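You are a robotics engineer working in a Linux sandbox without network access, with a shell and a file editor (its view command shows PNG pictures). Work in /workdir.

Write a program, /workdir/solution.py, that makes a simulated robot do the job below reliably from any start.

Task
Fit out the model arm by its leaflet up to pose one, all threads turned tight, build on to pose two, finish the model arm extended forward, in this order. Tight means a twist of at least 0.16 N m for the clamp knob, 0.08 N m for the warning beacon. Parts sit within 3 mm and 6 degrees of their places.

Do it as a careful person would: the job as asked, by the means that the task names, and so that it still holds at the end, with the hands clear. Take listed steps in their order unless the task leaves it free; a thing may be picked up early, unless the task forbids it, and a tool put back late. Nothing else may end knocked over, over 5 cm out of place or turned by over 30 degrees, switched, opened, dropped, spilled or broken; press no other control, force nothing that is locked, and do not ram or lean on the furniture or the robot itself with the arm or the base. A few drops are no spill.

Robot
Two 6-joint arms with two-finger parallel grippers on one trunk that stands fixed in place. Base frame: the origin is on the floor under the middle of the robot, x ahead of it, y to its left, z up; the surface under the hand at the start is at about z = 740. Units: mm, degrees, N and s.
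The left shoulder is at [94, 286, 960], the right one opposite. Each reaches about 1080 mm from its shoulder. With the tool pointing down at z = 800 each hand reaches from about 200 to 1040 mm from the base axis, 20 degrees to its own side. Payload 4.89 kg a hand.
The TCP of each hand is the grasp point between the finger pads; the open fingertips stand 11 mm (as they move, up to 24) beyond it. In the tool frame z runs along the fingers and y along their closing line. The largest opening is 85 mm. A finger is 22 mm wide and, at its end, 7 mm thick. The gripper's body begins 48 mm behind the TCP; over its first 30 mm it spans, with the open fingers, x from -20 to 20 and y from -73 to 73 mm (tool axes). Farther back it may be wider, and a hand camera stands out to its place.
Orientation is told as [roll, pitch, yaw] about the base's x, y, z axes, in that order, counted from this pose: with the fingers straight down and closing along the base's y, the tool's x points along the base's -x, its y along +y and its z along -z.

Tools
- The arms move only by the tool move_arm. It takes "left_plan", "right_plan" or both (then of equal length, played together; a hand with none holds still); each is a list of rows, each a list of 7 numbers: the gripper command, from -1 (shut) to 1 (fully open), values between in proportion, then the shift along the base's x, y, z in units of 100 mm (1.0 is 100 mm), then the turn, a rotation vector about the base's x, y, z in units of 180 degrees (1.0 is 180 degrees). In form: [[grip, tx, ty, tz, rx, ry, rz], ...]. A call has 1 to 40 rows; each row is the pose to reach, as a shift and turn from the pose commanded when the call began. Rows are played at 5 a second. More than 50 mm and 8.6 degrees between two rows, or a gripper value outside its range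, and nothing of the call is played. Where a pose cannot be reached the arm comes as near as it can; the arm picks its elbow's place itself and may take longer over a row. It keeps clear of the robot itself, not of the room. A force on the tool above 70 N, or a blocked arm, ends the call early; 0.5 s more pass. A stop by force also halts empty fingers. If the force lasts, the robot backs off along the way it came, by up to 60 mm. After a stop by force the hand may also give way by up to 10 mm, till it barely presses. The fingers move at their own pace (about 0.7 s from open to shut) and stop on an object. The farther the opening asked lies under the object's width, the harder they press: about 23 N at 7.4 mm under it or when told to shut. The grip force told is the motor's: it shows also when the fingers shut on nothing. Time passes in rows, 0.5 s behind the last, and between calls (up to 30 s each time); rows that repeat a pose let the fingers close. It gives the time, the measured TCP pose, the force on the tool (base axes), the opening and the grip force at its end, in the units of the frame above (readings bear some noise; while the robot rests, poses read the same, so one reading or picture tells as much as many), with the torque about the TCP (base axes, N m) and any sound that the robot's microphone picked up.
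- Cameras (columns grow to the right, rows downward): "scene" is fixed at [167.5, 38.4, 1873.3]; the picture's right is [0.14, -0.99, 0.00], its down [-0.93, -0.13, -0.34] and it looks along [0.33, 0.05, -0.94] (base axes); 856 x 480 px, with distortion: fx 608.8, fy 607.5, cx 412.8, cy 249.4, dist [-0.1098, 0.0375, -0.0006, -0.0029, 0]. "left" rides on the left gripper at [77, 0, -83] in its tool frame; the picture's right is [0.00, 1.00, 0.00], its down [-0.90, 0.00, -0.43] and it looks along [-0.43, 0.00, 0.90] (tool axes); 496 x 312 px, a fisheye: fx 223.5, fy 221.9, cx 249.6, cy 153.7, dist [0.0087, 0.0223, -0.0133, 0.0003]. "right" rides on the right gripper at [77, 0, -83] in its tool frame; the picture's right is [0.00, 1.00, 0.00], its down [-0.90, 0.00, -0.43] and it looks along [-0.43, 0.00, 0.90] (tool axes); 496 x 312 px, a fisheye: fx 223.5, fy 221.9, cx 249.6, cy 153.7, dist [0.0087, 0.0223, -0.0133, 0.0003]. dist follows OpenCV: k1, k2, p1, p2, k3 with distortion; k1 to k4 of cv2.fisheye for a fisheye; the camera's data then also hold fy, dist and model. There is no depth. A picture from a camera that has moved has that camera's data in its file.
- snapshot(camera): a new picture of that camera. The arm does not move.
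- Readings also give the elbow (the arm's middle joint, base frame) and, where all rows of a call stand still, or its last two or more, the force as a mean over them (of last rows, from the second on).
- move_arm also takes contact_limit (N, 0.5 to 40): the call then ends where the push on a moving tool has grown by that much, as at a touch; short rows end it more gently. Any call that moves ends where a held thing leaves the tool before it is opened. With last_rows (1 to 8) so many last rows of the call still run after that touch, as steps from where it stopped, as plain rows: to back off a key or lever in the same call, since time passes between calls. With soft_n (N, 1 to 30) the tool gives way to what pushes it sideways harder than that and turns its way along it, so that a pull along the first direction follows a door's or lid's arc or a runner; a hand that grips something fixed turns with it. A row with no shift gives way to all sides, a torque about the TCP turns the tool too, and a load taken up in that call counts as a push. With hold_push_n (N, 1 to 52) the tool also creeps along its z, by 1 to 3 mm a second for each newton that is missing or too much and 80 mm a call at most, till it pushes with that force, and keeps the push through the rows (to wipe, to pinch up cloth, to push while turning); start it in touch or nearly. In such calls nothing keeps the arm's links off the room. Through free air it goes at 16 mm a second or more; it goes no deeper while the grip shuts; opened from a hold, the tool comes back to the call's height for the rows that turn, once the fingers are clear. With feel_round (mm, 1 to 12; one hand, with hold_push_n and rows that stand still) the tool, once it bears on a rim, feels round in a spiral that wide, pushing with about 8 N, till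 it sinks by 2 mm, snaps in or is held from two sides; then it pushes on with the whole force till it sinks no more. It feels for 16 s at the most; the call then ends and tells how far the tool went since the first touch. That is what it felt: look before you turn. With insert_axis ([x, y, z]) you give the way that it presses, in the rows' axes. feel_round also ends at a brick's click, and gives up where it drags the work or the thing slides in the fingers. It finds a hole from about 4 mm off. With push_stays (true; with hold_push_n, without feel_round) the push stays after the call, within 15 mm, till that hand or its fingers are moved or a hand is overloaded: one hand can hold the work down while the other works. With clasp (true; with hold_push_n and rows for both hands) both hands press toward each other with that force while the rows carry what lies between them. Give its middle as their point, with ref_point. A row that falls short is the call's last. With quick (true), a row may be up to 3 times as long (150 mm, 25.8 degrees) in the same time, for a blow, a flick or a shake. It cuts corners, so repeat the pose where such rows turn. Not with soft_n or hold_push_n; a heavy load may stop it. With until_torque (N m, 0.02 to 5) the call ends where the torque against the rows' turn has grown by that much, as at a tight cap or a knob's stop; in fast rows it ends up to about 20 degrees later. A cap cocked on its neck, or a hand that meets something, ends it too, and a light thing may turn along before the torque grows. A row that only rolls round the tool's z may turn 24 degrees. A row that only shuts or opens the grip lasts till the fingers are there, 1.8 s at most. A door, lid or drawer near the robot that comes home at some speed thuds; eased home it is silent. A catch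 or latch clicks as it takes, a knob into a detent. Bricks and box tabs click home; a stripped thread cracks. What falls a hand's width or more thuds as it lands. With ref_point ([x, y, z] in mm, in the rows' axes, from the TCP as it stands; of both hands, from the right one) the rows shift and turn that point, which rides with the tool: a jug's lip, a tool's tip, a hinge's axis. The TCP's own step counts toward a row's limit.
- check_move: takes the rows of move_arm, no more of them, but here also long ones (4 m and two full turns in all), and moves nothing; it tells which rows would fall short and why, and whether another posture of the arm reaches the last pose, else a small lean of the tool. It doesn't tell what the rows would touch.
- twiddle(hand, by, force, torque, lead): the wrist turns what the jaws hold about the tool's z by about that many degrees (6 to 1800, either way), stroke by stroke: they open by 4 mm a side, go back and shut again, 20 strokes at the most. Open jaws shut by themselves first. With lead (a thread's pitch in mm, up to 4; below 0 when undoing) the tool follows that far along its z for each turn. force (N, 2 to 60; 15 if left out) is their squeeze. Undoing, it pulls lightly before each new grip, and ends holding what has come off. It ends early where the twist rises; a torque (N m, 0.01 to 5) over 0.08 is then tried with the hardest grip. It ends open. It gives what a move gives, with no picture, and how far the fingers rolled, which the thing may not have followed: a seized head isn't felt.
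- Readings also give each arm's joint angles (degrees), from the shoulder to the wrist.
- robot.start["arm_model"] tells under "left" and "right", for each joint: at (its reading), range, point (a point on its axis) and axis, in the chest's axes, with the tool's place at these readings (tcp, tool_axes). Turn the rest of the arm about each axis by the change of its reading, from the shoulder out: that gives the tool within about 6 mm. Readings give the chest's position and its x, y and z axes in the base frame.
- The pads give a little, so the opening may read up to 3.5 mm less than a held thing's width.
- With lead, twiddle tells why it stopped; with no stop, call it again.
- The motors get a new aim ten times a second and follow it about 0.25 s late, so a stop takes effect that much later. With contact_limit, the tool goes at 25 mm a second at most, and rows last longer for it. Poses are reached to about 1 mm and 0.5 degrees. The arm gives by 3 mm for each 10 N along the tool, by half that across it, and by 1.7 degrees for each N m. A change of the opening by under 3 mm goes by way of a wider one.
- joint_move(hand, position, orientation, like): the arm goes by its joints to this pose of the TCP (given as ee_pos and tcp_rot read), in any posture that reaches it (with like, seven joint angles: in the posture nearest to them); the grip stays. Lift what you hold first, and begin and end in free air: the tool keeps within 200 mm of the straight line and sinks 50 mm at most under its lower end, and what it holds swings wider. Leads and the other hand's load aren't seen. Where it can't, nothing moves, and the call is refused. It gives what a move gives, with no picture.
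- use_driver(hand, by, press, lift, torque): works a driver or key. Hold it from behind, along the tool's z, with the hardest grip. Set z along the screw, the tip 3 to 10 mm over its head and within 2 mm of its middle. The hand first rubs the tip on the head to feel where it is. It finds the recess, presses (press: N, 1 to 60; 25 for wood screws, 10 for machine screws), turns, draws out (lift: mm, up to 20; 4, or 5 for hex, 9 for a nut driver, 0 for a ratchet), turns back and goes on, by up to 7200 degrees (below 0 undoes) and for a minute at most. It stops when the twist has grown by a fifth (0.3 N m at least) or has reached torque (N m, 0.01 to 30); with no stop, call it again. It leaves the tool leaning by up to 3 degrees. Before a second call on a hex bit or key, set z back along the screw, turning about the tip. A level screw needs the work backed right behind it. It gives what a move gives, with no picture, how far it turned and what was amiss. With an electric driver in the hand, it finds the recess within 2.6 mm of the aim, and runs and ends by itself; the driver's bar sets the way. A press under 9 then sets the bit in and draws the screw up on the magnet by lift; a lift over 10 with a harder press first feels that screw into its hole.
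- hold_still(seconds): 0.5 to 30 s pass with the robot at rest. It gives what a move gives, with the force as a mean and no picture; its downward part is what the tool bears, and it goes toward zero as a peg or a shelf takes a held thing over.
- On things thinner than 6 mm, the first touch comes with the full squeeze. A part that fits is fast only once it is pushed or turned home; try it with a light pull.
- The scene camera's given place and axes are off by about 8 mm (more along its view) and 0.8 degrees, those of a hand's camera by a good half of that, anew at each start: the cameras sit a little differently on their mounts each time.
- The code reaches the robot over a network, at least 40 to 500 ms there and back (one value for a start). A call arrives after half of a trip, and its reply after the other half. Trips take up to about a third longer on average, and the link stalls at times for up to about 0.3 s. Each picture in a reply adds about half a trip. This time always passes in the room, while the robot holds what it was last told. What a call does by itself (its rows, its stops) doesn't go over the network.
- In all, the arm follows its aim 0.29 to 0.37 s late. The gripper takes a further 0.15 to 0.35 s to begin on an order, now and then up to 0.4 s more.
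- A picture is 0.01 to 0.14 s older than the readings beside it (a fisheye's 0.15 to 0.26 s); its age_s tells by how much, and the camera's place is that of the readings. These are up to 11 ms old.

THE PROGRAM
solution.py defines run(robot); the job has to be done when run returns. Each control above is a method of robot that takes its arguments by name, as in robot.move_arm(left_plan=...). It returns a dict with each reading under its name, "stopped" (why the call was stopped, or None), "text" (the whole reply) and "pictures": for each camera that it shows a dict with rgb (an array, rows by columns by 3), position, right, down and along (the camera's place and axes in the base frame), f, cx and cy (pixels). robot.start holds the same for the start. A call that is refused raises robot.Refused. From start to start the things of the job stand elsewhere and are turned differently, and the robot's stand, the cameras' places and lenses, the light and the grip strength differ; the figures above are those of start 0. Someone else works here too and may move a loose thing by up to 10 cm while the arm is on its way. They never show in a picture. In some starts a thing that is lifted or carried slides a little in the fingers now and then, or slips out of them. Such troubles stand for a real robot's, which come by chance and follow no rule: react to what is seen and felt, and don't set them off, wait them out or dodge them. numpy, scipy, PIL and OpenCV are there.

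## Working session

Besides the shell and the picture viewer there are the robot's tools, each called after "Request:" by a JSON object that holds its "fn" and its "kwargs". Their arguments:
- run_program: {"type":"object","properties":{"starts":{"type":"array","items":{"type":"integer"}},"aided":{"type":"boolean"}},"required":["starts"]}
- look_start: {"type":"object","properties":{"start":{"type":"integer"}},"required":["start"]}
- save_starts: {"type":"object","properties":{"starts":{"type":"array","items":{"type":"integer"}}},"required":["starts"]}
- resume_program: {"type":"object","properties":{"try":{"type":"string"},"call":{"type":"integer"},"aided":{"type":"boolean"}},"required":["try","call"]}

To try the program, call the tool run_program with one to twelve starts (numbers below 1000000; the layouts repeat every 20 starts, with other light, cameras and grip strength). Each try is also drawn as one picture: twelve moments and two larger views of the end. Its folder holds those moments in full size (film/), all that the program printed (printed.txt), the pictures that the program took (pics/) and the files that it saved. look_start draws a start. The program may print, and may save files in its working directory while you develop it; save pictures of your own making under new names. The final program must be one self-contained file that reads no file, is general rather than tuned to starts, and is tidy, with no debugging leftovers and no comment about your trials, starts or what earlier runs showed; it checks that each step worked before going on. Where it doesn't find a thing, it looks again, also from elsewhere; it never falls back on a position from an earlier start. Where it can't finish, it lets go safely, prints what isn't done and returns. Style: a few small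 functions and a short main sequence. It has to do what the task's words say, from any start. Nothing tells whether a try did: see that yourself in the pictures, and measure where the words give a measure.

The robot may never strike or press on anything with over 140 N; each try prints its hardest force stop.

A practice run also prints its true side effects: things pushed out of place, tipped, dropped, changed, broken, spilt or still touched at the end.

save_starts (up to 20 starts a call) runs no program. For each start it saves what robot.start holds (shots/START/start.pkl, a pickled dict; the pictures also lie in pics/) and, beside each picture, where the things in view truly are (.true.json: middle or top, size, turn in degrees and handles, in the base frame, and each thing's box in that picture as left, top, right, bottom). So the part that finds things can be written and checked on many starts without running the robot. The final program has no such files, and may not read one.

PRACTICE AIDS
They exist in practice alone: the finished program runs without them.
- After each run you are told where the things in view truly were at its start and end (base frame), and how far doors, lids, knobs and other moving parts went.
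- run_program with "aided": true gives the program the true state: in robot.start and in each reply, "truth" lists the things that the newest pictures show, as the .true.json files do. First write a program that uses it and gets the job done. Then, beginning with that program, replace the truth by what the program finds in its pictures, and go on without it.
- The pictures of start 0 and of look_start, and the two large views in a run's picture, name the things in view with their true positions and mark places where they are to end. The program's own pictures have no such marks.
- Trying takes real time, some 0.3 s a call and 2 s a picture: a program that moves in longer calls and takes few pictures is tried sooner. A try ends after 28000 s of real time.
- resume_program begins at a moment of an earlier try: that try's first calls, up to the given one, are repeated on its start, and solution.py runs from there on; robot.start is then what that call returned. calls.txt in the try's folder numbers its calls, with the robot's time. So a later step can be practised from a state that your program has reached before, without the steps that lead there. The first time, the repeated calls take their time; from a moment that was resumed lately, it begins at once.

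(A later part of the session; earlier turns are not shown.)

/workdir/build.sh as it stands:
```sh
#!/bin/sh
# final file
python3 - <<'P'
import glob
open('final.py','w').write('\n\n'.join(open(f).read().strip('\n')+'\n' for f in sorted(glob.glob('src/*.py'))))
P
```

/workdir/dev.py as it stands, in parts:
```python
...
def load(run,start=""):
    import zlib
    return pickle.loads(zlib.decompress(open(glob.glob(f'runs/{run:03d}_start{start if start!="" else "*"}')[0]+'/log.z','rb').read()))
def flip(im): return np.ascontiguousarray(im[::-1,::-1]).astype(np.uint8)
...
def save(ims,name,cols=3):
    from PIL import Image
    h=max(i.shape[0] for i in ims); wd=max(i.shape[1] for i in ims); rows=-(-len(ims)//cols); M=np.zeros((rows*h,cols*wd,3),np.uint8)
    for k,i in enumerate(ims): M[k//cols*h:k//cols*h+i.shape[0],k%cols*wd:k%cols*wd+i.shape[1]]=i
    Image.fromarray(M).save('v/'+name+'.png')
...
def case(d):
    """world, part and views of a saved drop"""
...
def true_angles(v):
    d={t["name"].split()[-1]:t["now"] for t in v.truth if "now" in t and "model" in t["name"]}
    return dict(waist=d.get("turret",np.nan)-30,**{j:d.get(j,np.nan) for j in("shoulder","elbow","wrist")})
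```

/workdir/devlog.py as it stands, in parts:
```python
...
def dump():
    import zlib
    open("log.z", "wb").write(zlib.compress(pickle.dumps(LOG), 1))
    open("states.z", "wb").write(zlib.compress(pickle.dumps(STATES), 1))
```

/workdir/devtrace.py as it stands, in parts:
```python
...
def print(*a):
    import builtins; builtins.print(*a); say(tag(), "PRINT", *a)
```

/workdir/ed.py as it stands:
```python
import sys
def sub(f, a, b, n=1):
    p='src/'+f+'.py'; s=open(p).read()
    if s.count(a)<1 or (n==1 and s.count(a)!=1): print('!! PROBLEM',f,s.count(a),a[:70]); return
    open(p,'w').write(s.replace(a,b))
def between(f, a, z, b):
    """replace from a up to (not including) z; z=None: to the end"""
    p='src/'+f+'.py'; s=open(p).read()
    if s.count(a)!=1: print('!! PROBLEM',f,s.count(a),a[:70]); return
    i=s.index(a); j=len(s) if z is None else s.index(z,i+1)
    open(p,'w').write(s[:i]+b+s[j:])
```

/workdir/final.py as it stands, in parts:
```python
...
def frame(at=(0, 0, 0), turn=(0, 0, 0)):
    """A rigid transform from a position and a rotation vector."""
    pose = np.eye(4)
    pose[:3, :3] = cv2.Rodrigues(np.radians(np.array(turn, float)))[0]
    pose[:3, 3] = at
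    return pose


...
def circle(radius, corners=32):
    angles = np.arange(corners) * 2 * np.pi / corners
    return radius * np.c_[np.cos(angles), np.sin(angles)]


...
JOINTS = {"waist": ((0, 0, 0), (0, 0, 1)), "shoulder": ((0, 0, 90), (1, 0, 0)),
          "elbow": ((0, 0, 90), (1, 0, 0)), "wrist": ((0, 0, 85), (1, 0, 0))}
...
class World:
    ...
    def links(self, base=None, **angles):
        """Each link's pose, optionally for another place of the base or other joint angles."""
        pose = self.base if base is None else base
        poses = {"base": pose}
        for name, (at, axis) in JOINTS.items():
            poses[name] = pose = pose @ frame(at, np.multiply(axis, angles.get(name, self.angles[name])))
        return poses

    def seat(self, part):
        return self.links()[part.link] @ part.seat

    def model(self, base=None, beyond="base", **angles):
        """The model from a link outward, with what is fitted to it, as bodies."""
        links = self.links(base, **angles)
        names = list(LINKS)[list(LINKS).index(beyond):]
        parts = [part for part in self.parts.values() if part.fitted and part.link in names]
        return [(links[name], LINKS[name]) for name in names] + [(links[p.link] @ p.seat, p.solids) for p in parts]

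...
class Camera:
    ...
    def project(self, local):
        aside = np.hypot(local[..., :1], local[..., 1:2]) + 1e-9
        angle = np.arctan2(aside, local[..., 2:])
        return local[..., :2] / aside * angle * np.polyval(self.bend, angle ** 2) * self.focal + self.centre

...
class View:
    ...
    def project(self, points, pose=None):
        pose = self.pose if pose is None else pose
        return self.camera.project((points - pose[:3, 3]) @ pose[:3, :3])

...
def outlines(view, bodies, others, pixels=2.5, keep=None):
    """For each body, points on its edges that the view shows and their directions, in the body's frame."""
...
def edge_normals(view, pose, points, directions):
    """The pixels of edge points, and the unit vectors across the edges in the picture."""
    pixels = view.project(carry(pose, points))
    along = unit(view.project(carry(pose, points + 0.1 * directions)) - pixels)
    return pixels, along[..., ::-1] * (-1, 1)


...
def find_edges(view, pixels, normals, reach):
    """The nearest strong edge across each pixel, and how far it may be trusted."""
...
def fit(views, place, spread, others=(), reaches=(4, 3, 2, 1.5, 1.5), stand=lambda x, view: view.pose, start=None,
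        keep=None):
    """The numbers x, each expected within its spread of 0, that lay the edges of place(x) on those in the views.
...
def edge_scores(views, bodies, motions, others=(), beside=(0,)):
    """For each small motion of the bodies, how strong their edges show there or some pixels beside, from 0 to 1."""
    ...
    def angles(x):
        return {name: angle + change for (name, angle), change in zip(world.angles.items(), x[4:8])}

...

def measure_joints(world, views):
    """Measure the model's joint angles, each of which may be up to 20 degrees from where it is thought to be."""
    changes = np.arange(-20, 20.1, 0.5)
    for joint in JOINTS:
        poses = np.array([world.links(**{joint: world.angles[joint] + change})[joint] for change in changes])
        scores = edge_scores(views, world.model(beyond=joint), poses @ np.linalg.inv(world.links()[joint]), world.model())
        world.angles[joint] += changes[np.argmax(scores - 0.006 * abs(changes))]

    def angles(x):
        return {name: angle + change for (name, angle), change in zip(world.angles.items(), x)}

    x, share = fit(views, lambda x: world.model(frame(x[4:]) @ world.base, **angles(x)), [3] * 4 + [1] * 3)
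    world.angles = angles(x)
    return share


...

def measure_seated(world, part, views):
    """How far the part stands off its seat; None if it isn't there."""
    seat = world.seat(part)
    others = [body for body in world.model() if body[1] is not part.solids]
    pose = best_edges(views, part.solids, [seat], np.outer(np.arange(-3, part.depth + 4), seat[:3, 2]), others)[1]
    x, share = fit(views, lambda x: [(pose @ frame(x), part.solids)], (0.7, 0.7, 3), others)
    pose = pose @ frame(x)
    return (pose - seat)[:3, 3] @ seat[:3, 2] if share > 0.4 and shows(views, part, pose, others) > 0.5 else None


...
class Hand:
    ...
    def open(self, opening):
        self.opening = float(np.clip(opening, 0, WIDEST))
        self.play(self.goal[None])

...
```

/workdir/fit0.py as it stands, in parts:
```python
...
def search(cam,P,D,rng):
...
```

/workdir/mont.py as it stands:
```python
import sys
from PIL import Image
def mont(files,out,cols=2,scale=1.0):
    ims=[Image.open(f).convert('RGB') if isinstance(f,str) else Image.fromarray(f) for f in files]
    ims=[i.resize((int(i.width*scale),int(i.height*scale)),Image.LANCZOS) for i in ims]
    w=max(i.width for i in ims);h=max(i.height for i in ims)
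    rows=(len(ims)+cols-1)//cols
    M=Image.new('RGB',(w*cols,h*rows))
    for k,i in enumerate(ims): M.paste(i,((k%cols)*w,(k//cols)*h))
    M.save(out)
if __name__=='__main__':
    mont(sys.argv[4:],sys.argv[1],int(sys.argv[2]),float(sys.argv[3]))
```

```bash
cd /workdir && cat > t.py <<'E'
from dev import *
D=pickle.load(open('joints.pkl','rb'))
C=[]
for d in D:
    if d['st']['angles']['wrist']>-15: continue
    w,p,V=case(d); ta={k:x for v in V for k,x in true_angles(v).items() if x==x}
    if len(ta)<4: continue
    C.append(d)
pickle.dump(C,open('wrists.pkl','wb')); print(len(C))
for d in C:
    w,p,V=case(d); ta={k:x for v in V for k,x in true_angles(v).items() if x==x}
    nxt=w.parts['model hand' if w.parts['force sensor'].fitted else 'force sensor']
    measure_joints(w,V)
    e=(w.seat(nxt)-w.links(**ta)['wrist']@nxt.seat)[:3,3]
    print(d['run'],d['s'],d['n'],nxt.name[:3],w.parts['model hand'].fitted,np.array([w.angles[k]-ta[k] for k in w.angles]),e,[round(np.linalg.norm(v.eye-w.seat(nxt)[:3,3])) for v in V])
E
time python3 t.py
```

```text
47
18 0 556 for False [-0.1   0.01 -0.11 -1.68] [-0.31 -0.05  1.05] [219, 226]
18 0 588 mod False [-0.13  0.08 -0.13 -2.02] [-0.44  0.01  1.58] [211, 213]
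18 0 621 mod True [ 0.03 -0.08  0.22 -0.51] [0.12 0.19 0.21] [214, 214]
18 1 535 for False [-0.12 -0.05 -0.37 -3.17] [-0.39 -0.18  2.49] [221, 227]
18 11 542 for False [-0.    0.11 -0.29 -0.25] [-0.01 -0.2   0.32] [223, 230]
18 11 575 mod False [-0.03 -0.08  0.   -0.3 ] [-0.11  0.02  0.5 ] [215, 216]
18 11 608 mod True [ 0.07  0.02 -0.05 -0.04] [ 0.23 -0.02  0.07] [216, 214]
18 12 500 for False [-0.06  0.01 -0.25 -2.47] [-0.19 -0.08  1.73] [219, 226]
18 12 535 mod False [-0.1   0.03  0.03 -0.98] [-0.33  0.05  0.63] [211, 211]
18 12 570 mod True [ 0.02 -0.09  0.09 -0.32] [0.08 0.1  0.36] [211, 211]
18 13 517 for False [-0.02  0.09 -0.24 -1.43] [-0.08 -0.13  0.89] [227, 231]
18 13 551 mod False [-0.11 -0.01 -0.03 -0.92] [-0.38  0.01  0.85] [216, 217]
18 13 583 mod True [-0.03  0.01 -0.04 -0.06] [-0.1  -0.03  0.08] [218, 217]
18 7 573 for False [-0.05  0.19 -0.29 -0.28] [-0.16 -0.22  0.08] [211, 218]
18 8 549 for False [-0.03  0.22 -0.48 -1.03] [-0.09 -0.33  0.71] [217, 223]
18 8 582 mod False [-0.06 -0.   -0.18 -0.61] [-0.21 -0.09  0.87] [208, 208]
18 8 615 mod True [ 0.07  0.09 -0.18  0.09] [ 0.25 -0.11  0.01] [211, 211]
19 1 1488 for False [-0.18  0.03 -0.15 -1.49] [-0.56 -0.13  0.95] [220, 226]
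19 1 1523 mod False [-0.18  0.   -0.11 -1.05] [-0.61 -0.08  1.06] [211, 212]
19 10 1225 for False [-0.12  0.11 -0.35 -5.09] [-0.4  -0.26  2.93] [227, 232]
19 10 1274 mod False [-0.13  0.   -0.16 -0.45] [-0.44 -0.2   0.67] [221, 218]
19 14 616 for False [-0.09  0.07 -0.05 -1.72] [-0.29 -0.    0.75] [211, 219]
19 14 650 mod False [ 0.    0.02  0.25 -1.21] [0.01 0.24 0.37] [203, 203]
19 14 734 mod True [-0.03 -0.08  0.39 -0.77] [-0.1   0.3   0.07] [203, 202]
19 15 1076 for False [-0.    0.17 -0.39 -1.33] [-0.   -0.26  0.86] [215, 222]
19 15 1110 mod False [-0.05  0.01 -0.07 -2.09] [-0.17  0.02  1.81] [205, 206]
19 15 1223 mod True [-0.01  0.08 -0.19 -0.31] [-0.03 -0.14  0.37] [208, 206]
19 16 1079 for False [ 0.01 -0.03 -0.2  -0.02] [-0.04 -0.12  0.46] [205, 204]
19 16 1114 mod False [ 0.09 -0.06  0.03  0.01] [ 0.28 -0.1   0.14] [200, 201]
19 16 1151 mod True [-0.01 -0.07 -0.36  0.56] [-0.17 -0.2   0.57] [206, 204]
19 17 1412 for False [-0.08  0.17 -0.43 -0.78] [-0.24 -0.31  0.64] [213, 220]
19 17 1446 mod False [-0.02 -0.    0.06 -0.59] [-0.06  0.06  0.36] [205, 206]
19 17 1480 mod True [-0.03 -0.05  0.02 -0.42] [-0.09  0.02  0.48] [204, 203]
19 18 1142 for False [-0.06 -0.   -0.27 -0.43] [-0.18 -0.2   0.72] [221, 227]
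19 19 1351 for False [-0.08 -0.04 -0.36  1.51] [-0.26 -0.3  -0.02] [222, 229]
19 19 1385 mod False [-0.1  -0.01 -0.16 -0.48] [-0.34 -0.11  0.75] [210, 213]
19 19 1419 mod True [-0.01 -0.12  0.02 -0.08] [-0.03  0.03  0.44] [213, 212]
19 3 1620 for False [-0.12  0.11 -0.27 -2.  ] [-0.4  -0.15  1.17] [209, 216]
19 3 1705 mod False [-0.03  0.04 -0.12 -0.58] [-0.12 -0.06  0.58] [201, 202]
19 3 1740 mod True [-0.03 -0.02 -0.08 -0.12] [-0.1  -0.05  0.33] [201, 201]
19 5 1300 for False [-0.07  0.15 -0.42 -1.97] [-0.21 -0.26  1.32] [229, 235]
19 7 1502 for False [ 0.16 -0.12 -0.    1.08] [ 0.51  0.   -0.18] [210, 216]
19 7 1569 mod False [ 0.19 -0.15  0.29  0.18] [ 0.65  0.23 -0.26] [200, 202]
19 7 1654 mod True [ 0.18 -0.26  0.25  0.37] [0.62 0.21 0.09] [202, 202]
19 9 1141 for False [-0.08  0.14 -0.26 -0.31] [-0.27 -0.2   0.17] [222, 229]
19 9 1176 mod False [-0.12 -0.03  0.   -0.76] [-0.43  0.03  0.71] [211, 214]
19 9 1211 mod True [-0.1   0.03  0.1  -0.47] [-0.34  0.07  0.06] [215, 215]
real	0m43.101s
user	0m39.581s
sys	0m0.616s
```

```bash
cd /workdir && cat > t.py <<'E'
from dev import *
D=pickle.load(open('wrists.pkl','rb'))
ims=[]
for key in((19,10,1225),(18,1,535),(18,0,588),(19,15,1110)):
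    d=[d for d in D if (d['run'],d['s'],d['n'])==key][0]
    w,p,V=case(d); ta={k:x for v in V for k,x in true_angles(v).items() if x==x}
    w.angles.update(ta); v=V[1]; sc=7; r=32
    im=cv2.resize(v.rgb.astype(np.uint8),None,fx=sc,fy=sc,interpolation=cv2.INTER_CUBIC); raw=im.copy()
    B=w.model()
    for (pose,_),(P,Dr) in zip(B,outlines(v,B,())):
        if not len(P): continue
        px,nr=edge_normals(v,pose,P,Dr); f,t=find_edges(v,px,nr,2)
        for a,b,tt in zip((px+.5)*sc-.5,(f+.5)*sc-.5,t):
            cv2.circle(im,tuple(a.round().astype(int)),1,(255,0,255),-1)
            if tt>0.2: cv2.line(im,tuple(a.round().astype(int)),tuple(b.round().astype(int)),(255,0,0),1)
    c=v.project(w.links()['wrist'][:3,3]+(15,-25,0)); x,y=((c-r)*sc).astype(int)
    ims+=[flip(raw[y:y+2*r*sc,x:x+2*r*sc]),flip(im[y:y+2*r*sc,x:x+2*r*sc])]
save(ims[::2]+ims[1::2],'a',4)
E
python3 t.py
```

```text
(no output)
```

View /workdir/v/a.png

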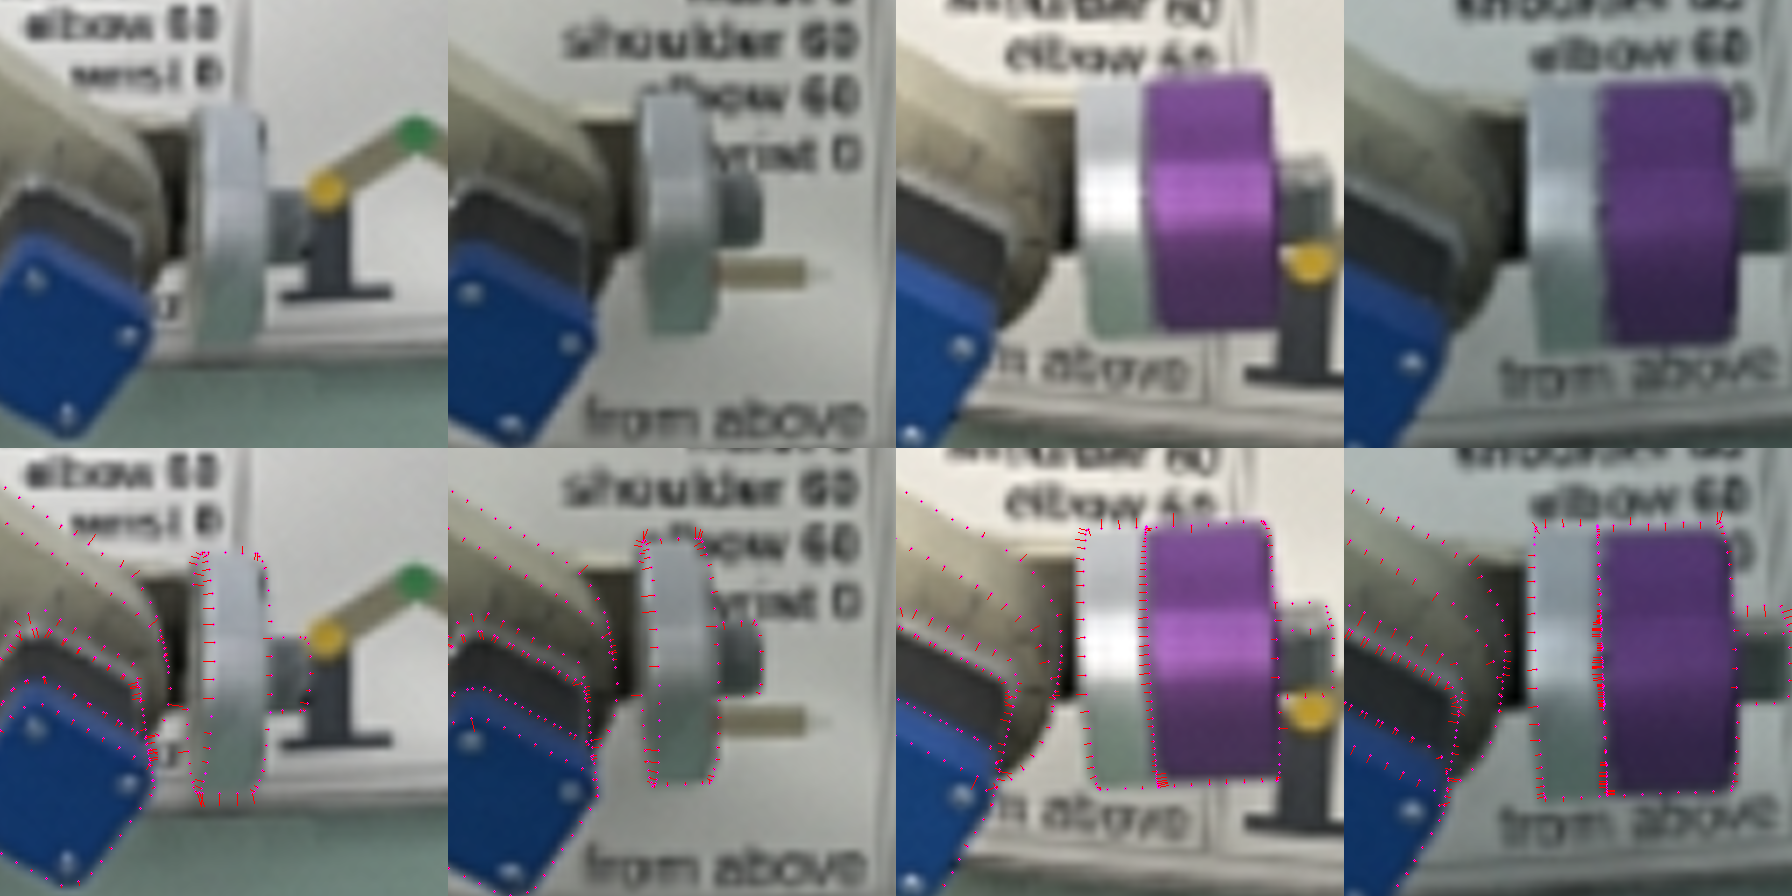

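```bash
cd /workdir && cat > t.py <<'E'
from dev import *
import final
D=pickle.load(open('wrists.pkl','rb'))
res={}
for d in D:
    w,p,V=case(d); ta={k:x for v in V for k,x in true_angles(v).items() if x==x}
    if w.parts['model hand'].fitted: continue
    nxt=w.parts['model hand' if w.parts['force sensor'].fitted else 'force sensor']
    T=w.links(**ta)['wrist']@nxt.seat
    measure_joints(w,V)
    def rec(n,seat): res.setdefault((nxt.name,n),[]).append((seat-T)[2,3])
    rec('now',w.seat(nxt))
    mid=w.seat(nxt)[:3,3]
    def state(x): return dict(base=frame(x[4:]) @ w.base, **{name: angle + change for (name, angle), change in zip(w.angles.items(), x)})
    for nm,vs in (('top',V[:1]),('side',V[1:]),('both',V)):
      for sp,spread in (('free',(1,1,1,3,1,1,1)),('wr',(.01,.01,.01,3,.01,.01,.01)),('wr+xy',(.01,.01,.01,3,1,1,.01))):
        for rad in (24,50):
            x=fit(vs,lambda x:w.model(**state(x)),spread,keep=lambda P:np.linalg.norm(P-mid,axis=1)<rad)[0]
            rec(f'{nm} {sp} {rad}',w.links(**state(x))['wrist']@nxt.seat)
for k,v in res.items(): print(k,len(v),'%.2f +- %.2f  max %.1f'%(np.mean(v),np.std(v),np.max(np.abs(v))))
E
time python3 t.py
```

```text
('force sensor', 'now') 19 0.90 +- 0.78  max 2.9
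('force sensor', 'top free 24') 19 1.22 +- 0.94  max 3.0
('force sensor', 'top free 50') 19 0.54 +- 0.91  max 2.4
('force sensor', 'top wr 24') 19 1.57 +- 0.95  max 3.5
('force sensor', 'top wr 50') 19 1.57 +- 0.95  max 3.5
('force sensor', 'top wr+xy 24') 19 1.50 +- 0.67  max 3.1
('force sensor', 'top wr+xy 50') 19 1.62 +- 0.67  max 3.2
('force sensor', 'side free 24') 19 -0.10 +- 0.45  max 1.0
('force sensor', 'side free 50') 19 -0.35 +- 0.41  max 0.9
('force sensor', 'side wr 24') 19 0.30 +- 0.73  max 2.6
('force sensor', 'side wr 50') 19 0.31 +- 0.73  max 2.6
('force sensor', 'side wr+xy 24') 19 0.27 +- 0.59  max 2.0
('force sensor', 'side wr+xy 50') 19 0.44 +- 0.57  max 2.0
('force sensor', 'both free 24') 19 0.25 +- 0.74  max 2.1
('force sensor', 'both free 50') 19 0.40 +- 0.60  max 1.8
('force sensor', 'both wr 24') 19 0.86 +- 1.09  max 3.3
('force sensor', 'both wr 50') 19 0.86 +- 1.09  max 3.3
('force sensor', 'both wr+xy 24') 19 0.57 +- 0.75  max 2.6
('force sensor', 'both wr+xy 50') 19 0.87 +- 0.82  max 3.0
('model hand', 'now') 15 0.71 +- 0.50  max 1.8
('model hand', 'top free 24') 15 1.05 +- 1.05  max 2.8
('model hand', 'top free 50') 15 1.82 +- 0.95  max 3.2
('model hand', 'top wr 24') 15 1.09 +- 0.67  max 2.4
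('model hand', 'top wr 50') 15 1.84 +- 0.65  max 3.6
('model hand', 'top wr+xy 24') 15 1.20 +- 0.73  max 2.3
('model hand', 'top wr+xy 50') 15 1.39 +- 0.42  max 2.0
('model hand', 'side free 24') 15 -0.04 +- 0.70  max 2.0
('model hand', 'side free 50') 15 0.40 +- 0.85  max 2.6
('model hand', 'side wr 24') 15 -0.05 +- 0.44  max 0.9
('model hand', 'side wr 50') 15 -0.03 +- 0.41  max 0.8
('model hand', 'side wr+xy 24') 15 -0.11 +- 0.44  max 0.9
('model hand', 'side wr+xy 50') 15 0.15 +- 0.37  max 0.9
('model hand', 'both free 24') 15 -0.13 +- 0.57  max 1.6
('model hand', 'both free 50') 15 0.07 +- 0.35  max 0.8
('model hand', 'both wr 24') 15 0.38 +- 0.53  max 1.5
('model hand', 'both wr 50') 15 0.56 +- 0.70  max 2.2
('model hand', 'both wr+xy 24') 15 0.06 +- 0.47  max 1.1
('model hand', 'both wr+xy 50') 15 0.37 +- 0.30  max 0.9
real	3m26.551s
user	3m9.836s
sys	0m0.319s
```

```bash
cd /workdir && cat > t.py <<'E'
from dev import *
D=pickle.load(open('wrists.pkl','rb'))
res={}
for d in D:
    w,p,V=case(d); ta={k:x for v in V for k,x in true_angles(v).items() if x==x}
    if w.parts['model hand'].fitted: continue
    tag='sensor' if w.parts['force sensor'].fitted else 'bare'
    measure_joints(w,V)
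    def rec(n,x): res.setdefault((tag,n),[]).append([w.angles[k]+c-ta[k] for k,c in zip(w.angles,x)])
    rec('now',np.zeros(4))
    def state(x): return dict(base=frame(x[4:]) @ w.base, **{name: angle + change for (name, angle), change in zip(w.angles.items(), x)})
    for nm,spread in (('a',(.01,3,3,3,1,1,1)),('b',(.01,.01,.01,5,1,1,1))):
        rec(nm,fit(V[1:],lambda x:w.model(**state(x)),spread)[0])
for k,v in res.items(): print(k,len(v),np.mean(v,0),np.std(v,0),np.max(np.abs(v),0))
E
time python3 t.py
```

```text
('bare', 'now') 19 [-0.06  0.07 -0.27 -1.2 ] [0.07 0.09 0.13 1.45] [0.18 0.22 0.48 5.09]
('bare', 'a') 19 [-0.06  0.06 -0.18 -0.36] [0.07 0.09 0.12 0.79] [0.18 0.2  0.41 1.66]
('bare', 'b') 19 [-0.06  0.07 -0.27 -0.01] [0.07 0.09 0.13 0.65] [0.18 0.22 0.48 1.64]
('sensor', 'now') 15 [-0.05 -0.01 -0.02 -0.79] [0.09 0.05 0.14 0.61] [0.19 0.15 0.29 2.09]
('sensor', 'a') 15 [-0.05 -0.04  0.05 -0.25] [0.09 0.08 0.15 0.43] [0.18 0.28 0.25 0.94]
('sensor', 'b') 15 [-0.05 -0.01 -0.02 -0.16] [0.09 0.05 0.14 0.42] [0.18 0.15 0.29 0.92]
real	0m45.541s
user	0m44.391s
sys	0m0.209s
```

```bash
cd /workdir && cp -r src src_019 && cat > e.py <<'E'
from ed import *
between('d_tfit','def measure_joints(','def measure_seated(','''def fit_model(world, views, joint_spreads, shift_spread, **options):
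    """The joint angles and the base, each corrected within its spread to what the views show."""
    def state(x):
        return dict(zip(JOINTS, x[:4] + list(world.angles.values())), base=frame(x[4:]) @ world.base)

    return state(fit(views, lambda x: world.model(**state(x)), [*joint_spreads] + [shift_spread] * 3, **options)[0])


def measure_joints(world, views):
    """Measure the joint angles, however far off they are; the small wrist's by the last view, which is side-on."""
    changes = np.arange(-34, 34.1, 0.5)
    for joint in JOINTS:
        poses = np.array([world.links(**{joint: world.angles[joint] + change})[joint] for change in changes])
        motions = poses @ np.linalg.inv(world.links()[joint])
        scores = edge_scores(views, world.model(beyond=joint), motions, world.model())
        world.angles[joint] += changes[np.argmax(scores - 0.006 * np.minimum(abs(changes), 15))]
    for showing, spreads in ((views, (3, 3, 3, 3)), (views[-1:], (0.01, 0.01, 0.01, 5))):
        state = fit_model(world, showing, spreads, 1)
        world.angles = {joint: state[joint] for joint in JOINTS}


def measure_seat(world, part, views):
    """The part's seat as these views show it, by the edges near it alone."""
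    middle, reach = world.seat(part)[:3, 3], 80 if part.link == "base" else 50
    state = fit_model(world, views, (1, 1, 1, 3), 1.5, reaches=(4, 3, 2, 1.5, 1.5, 1.2),
                      keep=lambda points: np.linalg.norm(points - middle, axis=1) < reach)
    return world.links(**state)[part.link] @ part.seat


''')
E
python3 e.py; ./build.sh; cat > t.py <<'E'
from dev import *
import sys
D=pickle.load(open('joints.pkl','rb'))
D=[d for d in D if d['after']=='turn_joint'][int(sys.argv[1])::2]
rng=np.random.default_rng(1); bad=0; n=0
for d in D:
    w,p,V=case(d); ta={k:x for v in V for k,x in true_angles(v).items() if x==x}
    if len(ta)<4: continue
    a0=dict(w.angles); j='wrist' if a0['wrist']<-15 else 'elbow' if a0['elbow']>30 else 'shoulder' if a0['shoulder']>30 else 'waist'
    for off in (0,rng.uniform(20,32)*(1 if j!='wrist' else -1)):
        w.angles=dict(a0); w.angles[j]+=off
        measure_joints(w,V); e=np.array([w.angles[k]-ta[k] for k in w.angles]); n+=1
        if abs(e).max()>1.5: print(d['run'],d['s'],d['n'],j,round(off),e); bad+=1
print(bad,'of',n)
E
(python3 t.py 0 > o0.txt & python3 t.py 1 > o1.txt; wait); cat o0.txt o1.txt
```

```text
18 0 510 elbow 31 [ 0.    0.12 -0.14 -4.78]
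18 12 455 elbow 25 [ 0.02  0.17 -0.65  8.77]
19 17 1280 shoulder 0 [ 0.25  0.09  0.12 -1.57]
19 17 1280 shoulder 29 [ 0.25  0.07  0.2  -1.88]
19 18 899 shoulder 0 [ 0.16  0.08  0.02 -1.74]
19 18 899 shoulder 23 [ 0.16  0.08  0.08 -1.94]
19 19 1351 wrist 0 [-0.08 -0.04 -0.36  1.64]
19 3 1412 shoulder 0 [-0.04 -0.11  0.11 -7.08]
19 5 1067 shoulder 0 [0.12 0.05 0.08 3.07]
19 5 1067 shoulder 29 [0.12 0.05 0.08 3.12]
19 7 1343 shoulder 0 [ 0.07  0.13  0.   -1.57]
19 7 1343 shoulder 31 [ 0.06  0.11  0.1  -1.95]
19 9 1008 shoulder 0 [-0.01 -0.07  0.24 -1.89]
19 9 1008 shoulder 26 [-0.03 -0.08  0.2  -1.75]
14 of 78
18 12 376 shoulder 0 [ 0.05 -0.04  0.16 -1.63]
18 12 376 shoulder 30 [ 0.04 -0.04  0.16 -1.64]
18 13 390 shoulder 0 [ 0.03 -0.09  0.04  2.27]
18 8 425 shoulder 0 [-0.05  0.08  0.12 -1.5 ]
19 16 584 waist 26 [16.09  0.06  4.18  0.47]
19 16 976 elbow 32 [ 0.05  0.02 -0.24 -8.94]
6 of 76
```

```bash
cd /workdir && cat > t.py <<'E'
from dev import *
D=pickle.load(open('wrists.pkl','rb'))
res={}
for d in D:
    w,p,V=case(d); ta={k:x for v in V for k,x in true_angles(v).items() if x==x}
    if w.parts['model hand'].fitted: continue
    nxt=w.parts['model hand' if w.parts['force sensor'].fitted else 'force sensor']
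    T=w.links(**ta)['wrist']@nxt.seat
    measure_joints(w,V)
    def rec(n,seat): res.setdefault((nxt.name,n),[]).append((seat-T)[2,3])
    rec('b',w.seat(nxt))
    for nm,sp,sh in (('a',(.01,3,3,5),1),('a2',(.01,3,3,5),.3),('b2',(.01,.01,.01,5),.3)):
        s=fit_model(w,V[1:],sp,sh); s.pop('base'); rec(nm,w.links(**s)['wrist']@nxt.seat)
for k,v in res.items(): print(k,len(v),'%.2f +- %.2f  max %.1f'%(np.mean(v),np.std(v),np.max(np.abs(v))),np.round(v,1))
E
time python3 t.py
```

```text
('force sensor', 'b') 19 0.27 +- 0.34  max 0.9 [ 0.7  0.9 -0.2  0.8  0.1 -0.   0.   0.2  0.5  0.1  0.7  0.5  0.3  0.3 -0.1  0.1  0.6 -0.2 -0.1]
('force sensor', 'a') 19 0.19 +- 0.32  max 0.8 [ 0.6  0.5 -0.3  0.6  0.  -0.1 -0.   0.1  0.2 -0.   0.8  0.5  0.2  0.3 -0.1  0.   0.6 -0.2 -0.2]
('force sensor', 'a2') 19 0.16 +- 0.31  max 0.7 [ 0.7  0.5 -0.3  0.5 -0.  -0.1  0.   0.1  0.2 -0.1  0.7  0.4  0.2  0.2 -0.2 -0.   0.6 -0.2 -0.2]
('force sensor', 'b2') 19 0.19 +- 0.31  max 0.7 [ 0.7  0.6 -0.2  0.6  0.  -0.1  0.   0.1  0.2 -0.1  0.7  0.5  0.2  0.2 -0.1 -0.   0.6 -0.2 -0.2]
('model hand', 'b') 15 0.21 +- 0.33  max 0.8 [ 0.4  0.2  0.   0.5 -0.   0.8  0.5  0.1  0.7 -0.  -0.4  0.2  0.3 -0.4  0.2]
('model hand', 'a') 15 0.18 +- 0.32  max 0.8 [ 0.4  0.2 -0.   0.5 -0.   0.8  0.6  0.2  0.4  0.1 -0.4  0.2  0.3 -0.5  0.1]
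('model hand', 'a2') 15 0.15 +- 0.32  max 0.8 [ 0.4  0.2 -0.   0.4 -0.   0.8  0.5  0.1  0.3 -0.2 -0.3  0.2  0.2 -0.5  0.1]
('model hand', 'b2') 15 0.15 +- 0.32  max 0.9 [ 0.5  0.2  0.1  0.4 -0.1  0.9  0.5  0.1  0.2 -0.1 -0.4  0.2  0.2 -0.5  0.1]
real	1m1.815s
user	1m1.329s
sys	0m0.228s
```

```bash
cd /workdir && cat > t2.py <<'E'
import glob,re,sys
R={}
for d in sorted(glob.glob('runs/01[789]_start*')):
    cur=None; out=[]
    for l in open(d+'/out.txt'):
        m=re.search(r'take == (.*?) (left|right)',l)
        if m:
            cur=m.group(1).split()[-2:]; cur=' '.join(cur); out=[]; R.setdefault(cur,[]).append((d[6:8]+'/'+d.split('start')[1],out))
        m=re.search(r'call . (6.5|10.5) rel \[(.*?)\]',l)
        if m: out.append('%.1f'%float(m.group(2).split()[2])+('' if 'stopped' in l else 'f')+('!' if m.group(1)=='10.5' else ''))
        if 'PRINT' in l and 'go on' in l: out.append('NOGO')
for k in sys.argv[1:]:
    print(k,' | '.join((n+': ' if len(o)>3 else '')+' '.join(o) for n,o in R[k] if o))
E
python3 t2.py "clamp knob" "warning beacon" "red motor" "stop button" "yellow motor" "white encoder" "green motor" "orange encoder" "blue motor" | cut -c1-1300
```

```text
clamp knob 7.8 | 7.4f | 8.5f | 7.7 | 7.7f | 8.4f | 7.2 | 9.3f | 6.8 | 7.0 | 6.8 | 7.2 | 7.8f | 8.6f | 7.1f | 6.9 | 8.0f | 8.1f | 7.8 | 7.5 | 6.8 | 7.5 | 7.7 | 8.5f | 8.3f | 7.8f | 7.6 | 7.6f | 7.7 | 7.1 | 8.0 | 7.1f | 7.9 | 7.4f | 7.4 | 7.8f | 11.7 7.8f | 7.2 | 8.8f | 11.2 11.5 7.6f | 19/5: 12.1 12.2 11.8 12.0 12.1 11.8 12.1 12.0 NOGO | 19/5: 11.8 11.7 11.7 11.7 11.7 11.6 11.8 11.7 11.8 11.8 NOGO | 19/5: 12.2 12.0 12.1 12.0 12.1 12.1 12.3 11.9 NOGO | 19/5: 12.4 12.4 12.6 12.4 12.4 12.4 12.4 12.6 12.2 12.5 NOGO | 19/5: 12.6 12.4 12.2 12.3 12.4 12.0 12.2 12.2 NOGO | 19/5: 11.9 12.0 12.0 12.0 12.1 12.1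 11.9 12.0 12.2 12.1 NOGO | 19/5: 12.2 12.2 12.1 11.8 12.1 12.1 12.1 11.8 NOGO | 19/5: 12.3 12.2 12.3 12.2 12.1f 12.2 12.1 12.2 12.2 12.3 NOGO | 8.0f | 7.4f | 7.4 | 7.8
warning beacon 5.5 | 5.0 | 5.1f | 9.8 3.8 | 4.3f | 4.7 | 5.0 | 4.7 | 5.4 | 4.6 | 4.6 | 19/16: 6.2 6.5f 6.5 6.8 6.9 6.8f 7.0f 6.8 NOGO | 5.5 | 3.7 | 4.5f | 4.7 | 4.6 | 4.8f | 19/7: 6.0f 6.1f 6.2 6.2 6.1 6.1f 6.3f 6.3 NOGO | 4.8 | 4.9
red motor 5.6f | 6.9f | 5.2f | 6.7f | 4.2f | 5.9f | 8.3 5.6f | 5.4f | 5.3f | 6.1f | 5.1f | 5.1f | 5.8f | 8.4f | 5.5f | 9.0 | 4.9f | 8.2 | 8.8 | 8.6 | 6.4f
stop button 3.4f | 18/1: 8.4 8.6 9.3 9.3 4.3f | 8.1 4.4f | 3.9f | 4.8f | 2.5f | 3.6f | 4.7f | 4.1f | 3.1f | 3.0f | 8.2 4.5f | 3.4f | 3.9f | 8.6f 5.3f | 2.7f | 3.0f
yellow motor NOGO | 5.9f | 6.0f | 6.6f | 6.5f | 5.4f | 5.8f | 5.8f | 6.1f | 6.2f | 5.2f | 5.9f | 5.8f | 7.7 | 6.1f | 6.1f | 6.5f | 5.1f
white encoder NOGO | 3.9f | 18/1: 6.8f 6.7f 6.7f 7.7 6.5 6.7 7.8 3.5f | 3.5f | 3.7f | 6.5 3.2f | 3.7f | 4.5f | 4.1f | 4.0f | 8.0 3.7f | 19/17: 9.0 8.9 8.8 8.8 8.9 8.9 9.0 9.0 NOGO | 19/17: 8.5 8.5 8.6 8.6 8.4 8.5 8.5 8.6 8.5 8.5 NOGO | 19/17: 5.9f 6.1f 5.9f 5.9 5.8f 6.0 7.1 6.0 5.9! NOGO | 4.0f | 4.3f | 19/17: 7.5 7.2 7.2 7.4 7.1 7.0 7.2 7.3 7.4 7.1 NOGO | 19/18: 8.9 8.8 8.8 8.8 8.7 8.7 8.6 8.8 NOGO | 19/18: 8.0 8.1 8.2 8.2 8.0 8.3 8.3 8.2 8.0 8.2 NOGO | 19/18: 8.4 8.6 8.6 8.6 8.6 8.7 8.6 8.5 NOGO | 19/18: 8.4 8.2 8.2 8.3 8.3 8.4 8.3 8.3 8.4 8.3 NOGO | 5.3f | 4.6f | 4.7f | 4.8f | 5.1f | 4.5f | 4.3f | 5.4 | 19/3: 8.9 8.7 9.0 9.0 9.2 9.1 9.0 9.0 NOGO | 19/3: 6.0f 6.2 7.6 7.7 7.7 7.7 7.5 7.6 7.5 7.6 NOGO | 5.8 5.6 | 19/3: 7.6 7.6 7.7 7.5 7.6 7.4 7.6 7.7 NOGO | 5.0f | 4.9f | 19/3: 8.1 8.3 8.5 8.2 8.3 8.2 8.4 8.6 8.3 8.3 NOGO | 7.0 7.0! 5.1 | 4.8f | 19/7: 8.1 8.3 8.2 8.2 8.2 8.0 8.1 8.0 NOGO | 19/7: 8.1 8.1 8.1 8.0 8.1 8.1 8.1 8.2 8.2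 8.1 NOGO | 4.5f | 19/9: 8.6 8.5 8.6 8.7 8.7 8.7 8.6 8.7 NOGO | 19/9: 8.8 8.5 8.8 8.7 8.7 8.9 8.6 8.7 8.6 8.8 NOGO | 19/9: 5.7f 5.8 6.0 5.7 5.7f 5.9f 8.0 7.4 NOGO | 19/9: 9.0 8.8 9.0 9.1 8.9 9.0 8.9 9.0 9.0 9.2 NOGO | 19/9: 8.8 9.1 8.9 9.0 8.8 8.9 8.8 9.0 NOGO
green motor NOGO | 5.9f | 6.3f | 8.7 6.0f | 5.4f | 6.1f | 5.4f | 4.8f | 4.7f | 6.5f | 6.1f | 4.9f | 5.8f | 19/18: 10.1 10.3 10.2 10.2 8.2 | 8.1 | 5.5f | 6.7f | 5.1f
orange encoder NOGO | NOGO | 3.2f | 3.2f | 4.2f | 4.3f | 2.4f | 2.7f | 4.2f | 19/10: 7.2 7.3 9.1 7.6 7.0 6.8 9.1 7.2 NOGO | 5.1f | 19/10: 6.3 6.7 8.3 8.4 8.6 8.3 8.5 8.7 8.3 8.5 NOGO | 19/10: 8.2 7.4 8.2 8.2 6.0 5.9 5.8! 6.0 6.0! 8.3 NOGO | 19/10: 8.7 6.6 6.7! 8.9 8.8 9.0 8.9 8.8 8.8 8.9 8.9 NOGO | 19/10: 7.2 7.0 7.0! 7.7 8.9 6.8 6.8 7.2 7.4 NOGO | 4.1f | 2.6f | 3.5f | 4.1f | 3.9f | 2.6f | 4.7f
blue motor 6.0f | 6.0f | 5.3f | 5.5f | 7.6f 5.9f | 5.3f | 5.7f | 6.1f | 5.9f | 5.4f | 5.8f | 6.6f | 6.5f | 6.1f | 7.8 | 5.6f
```

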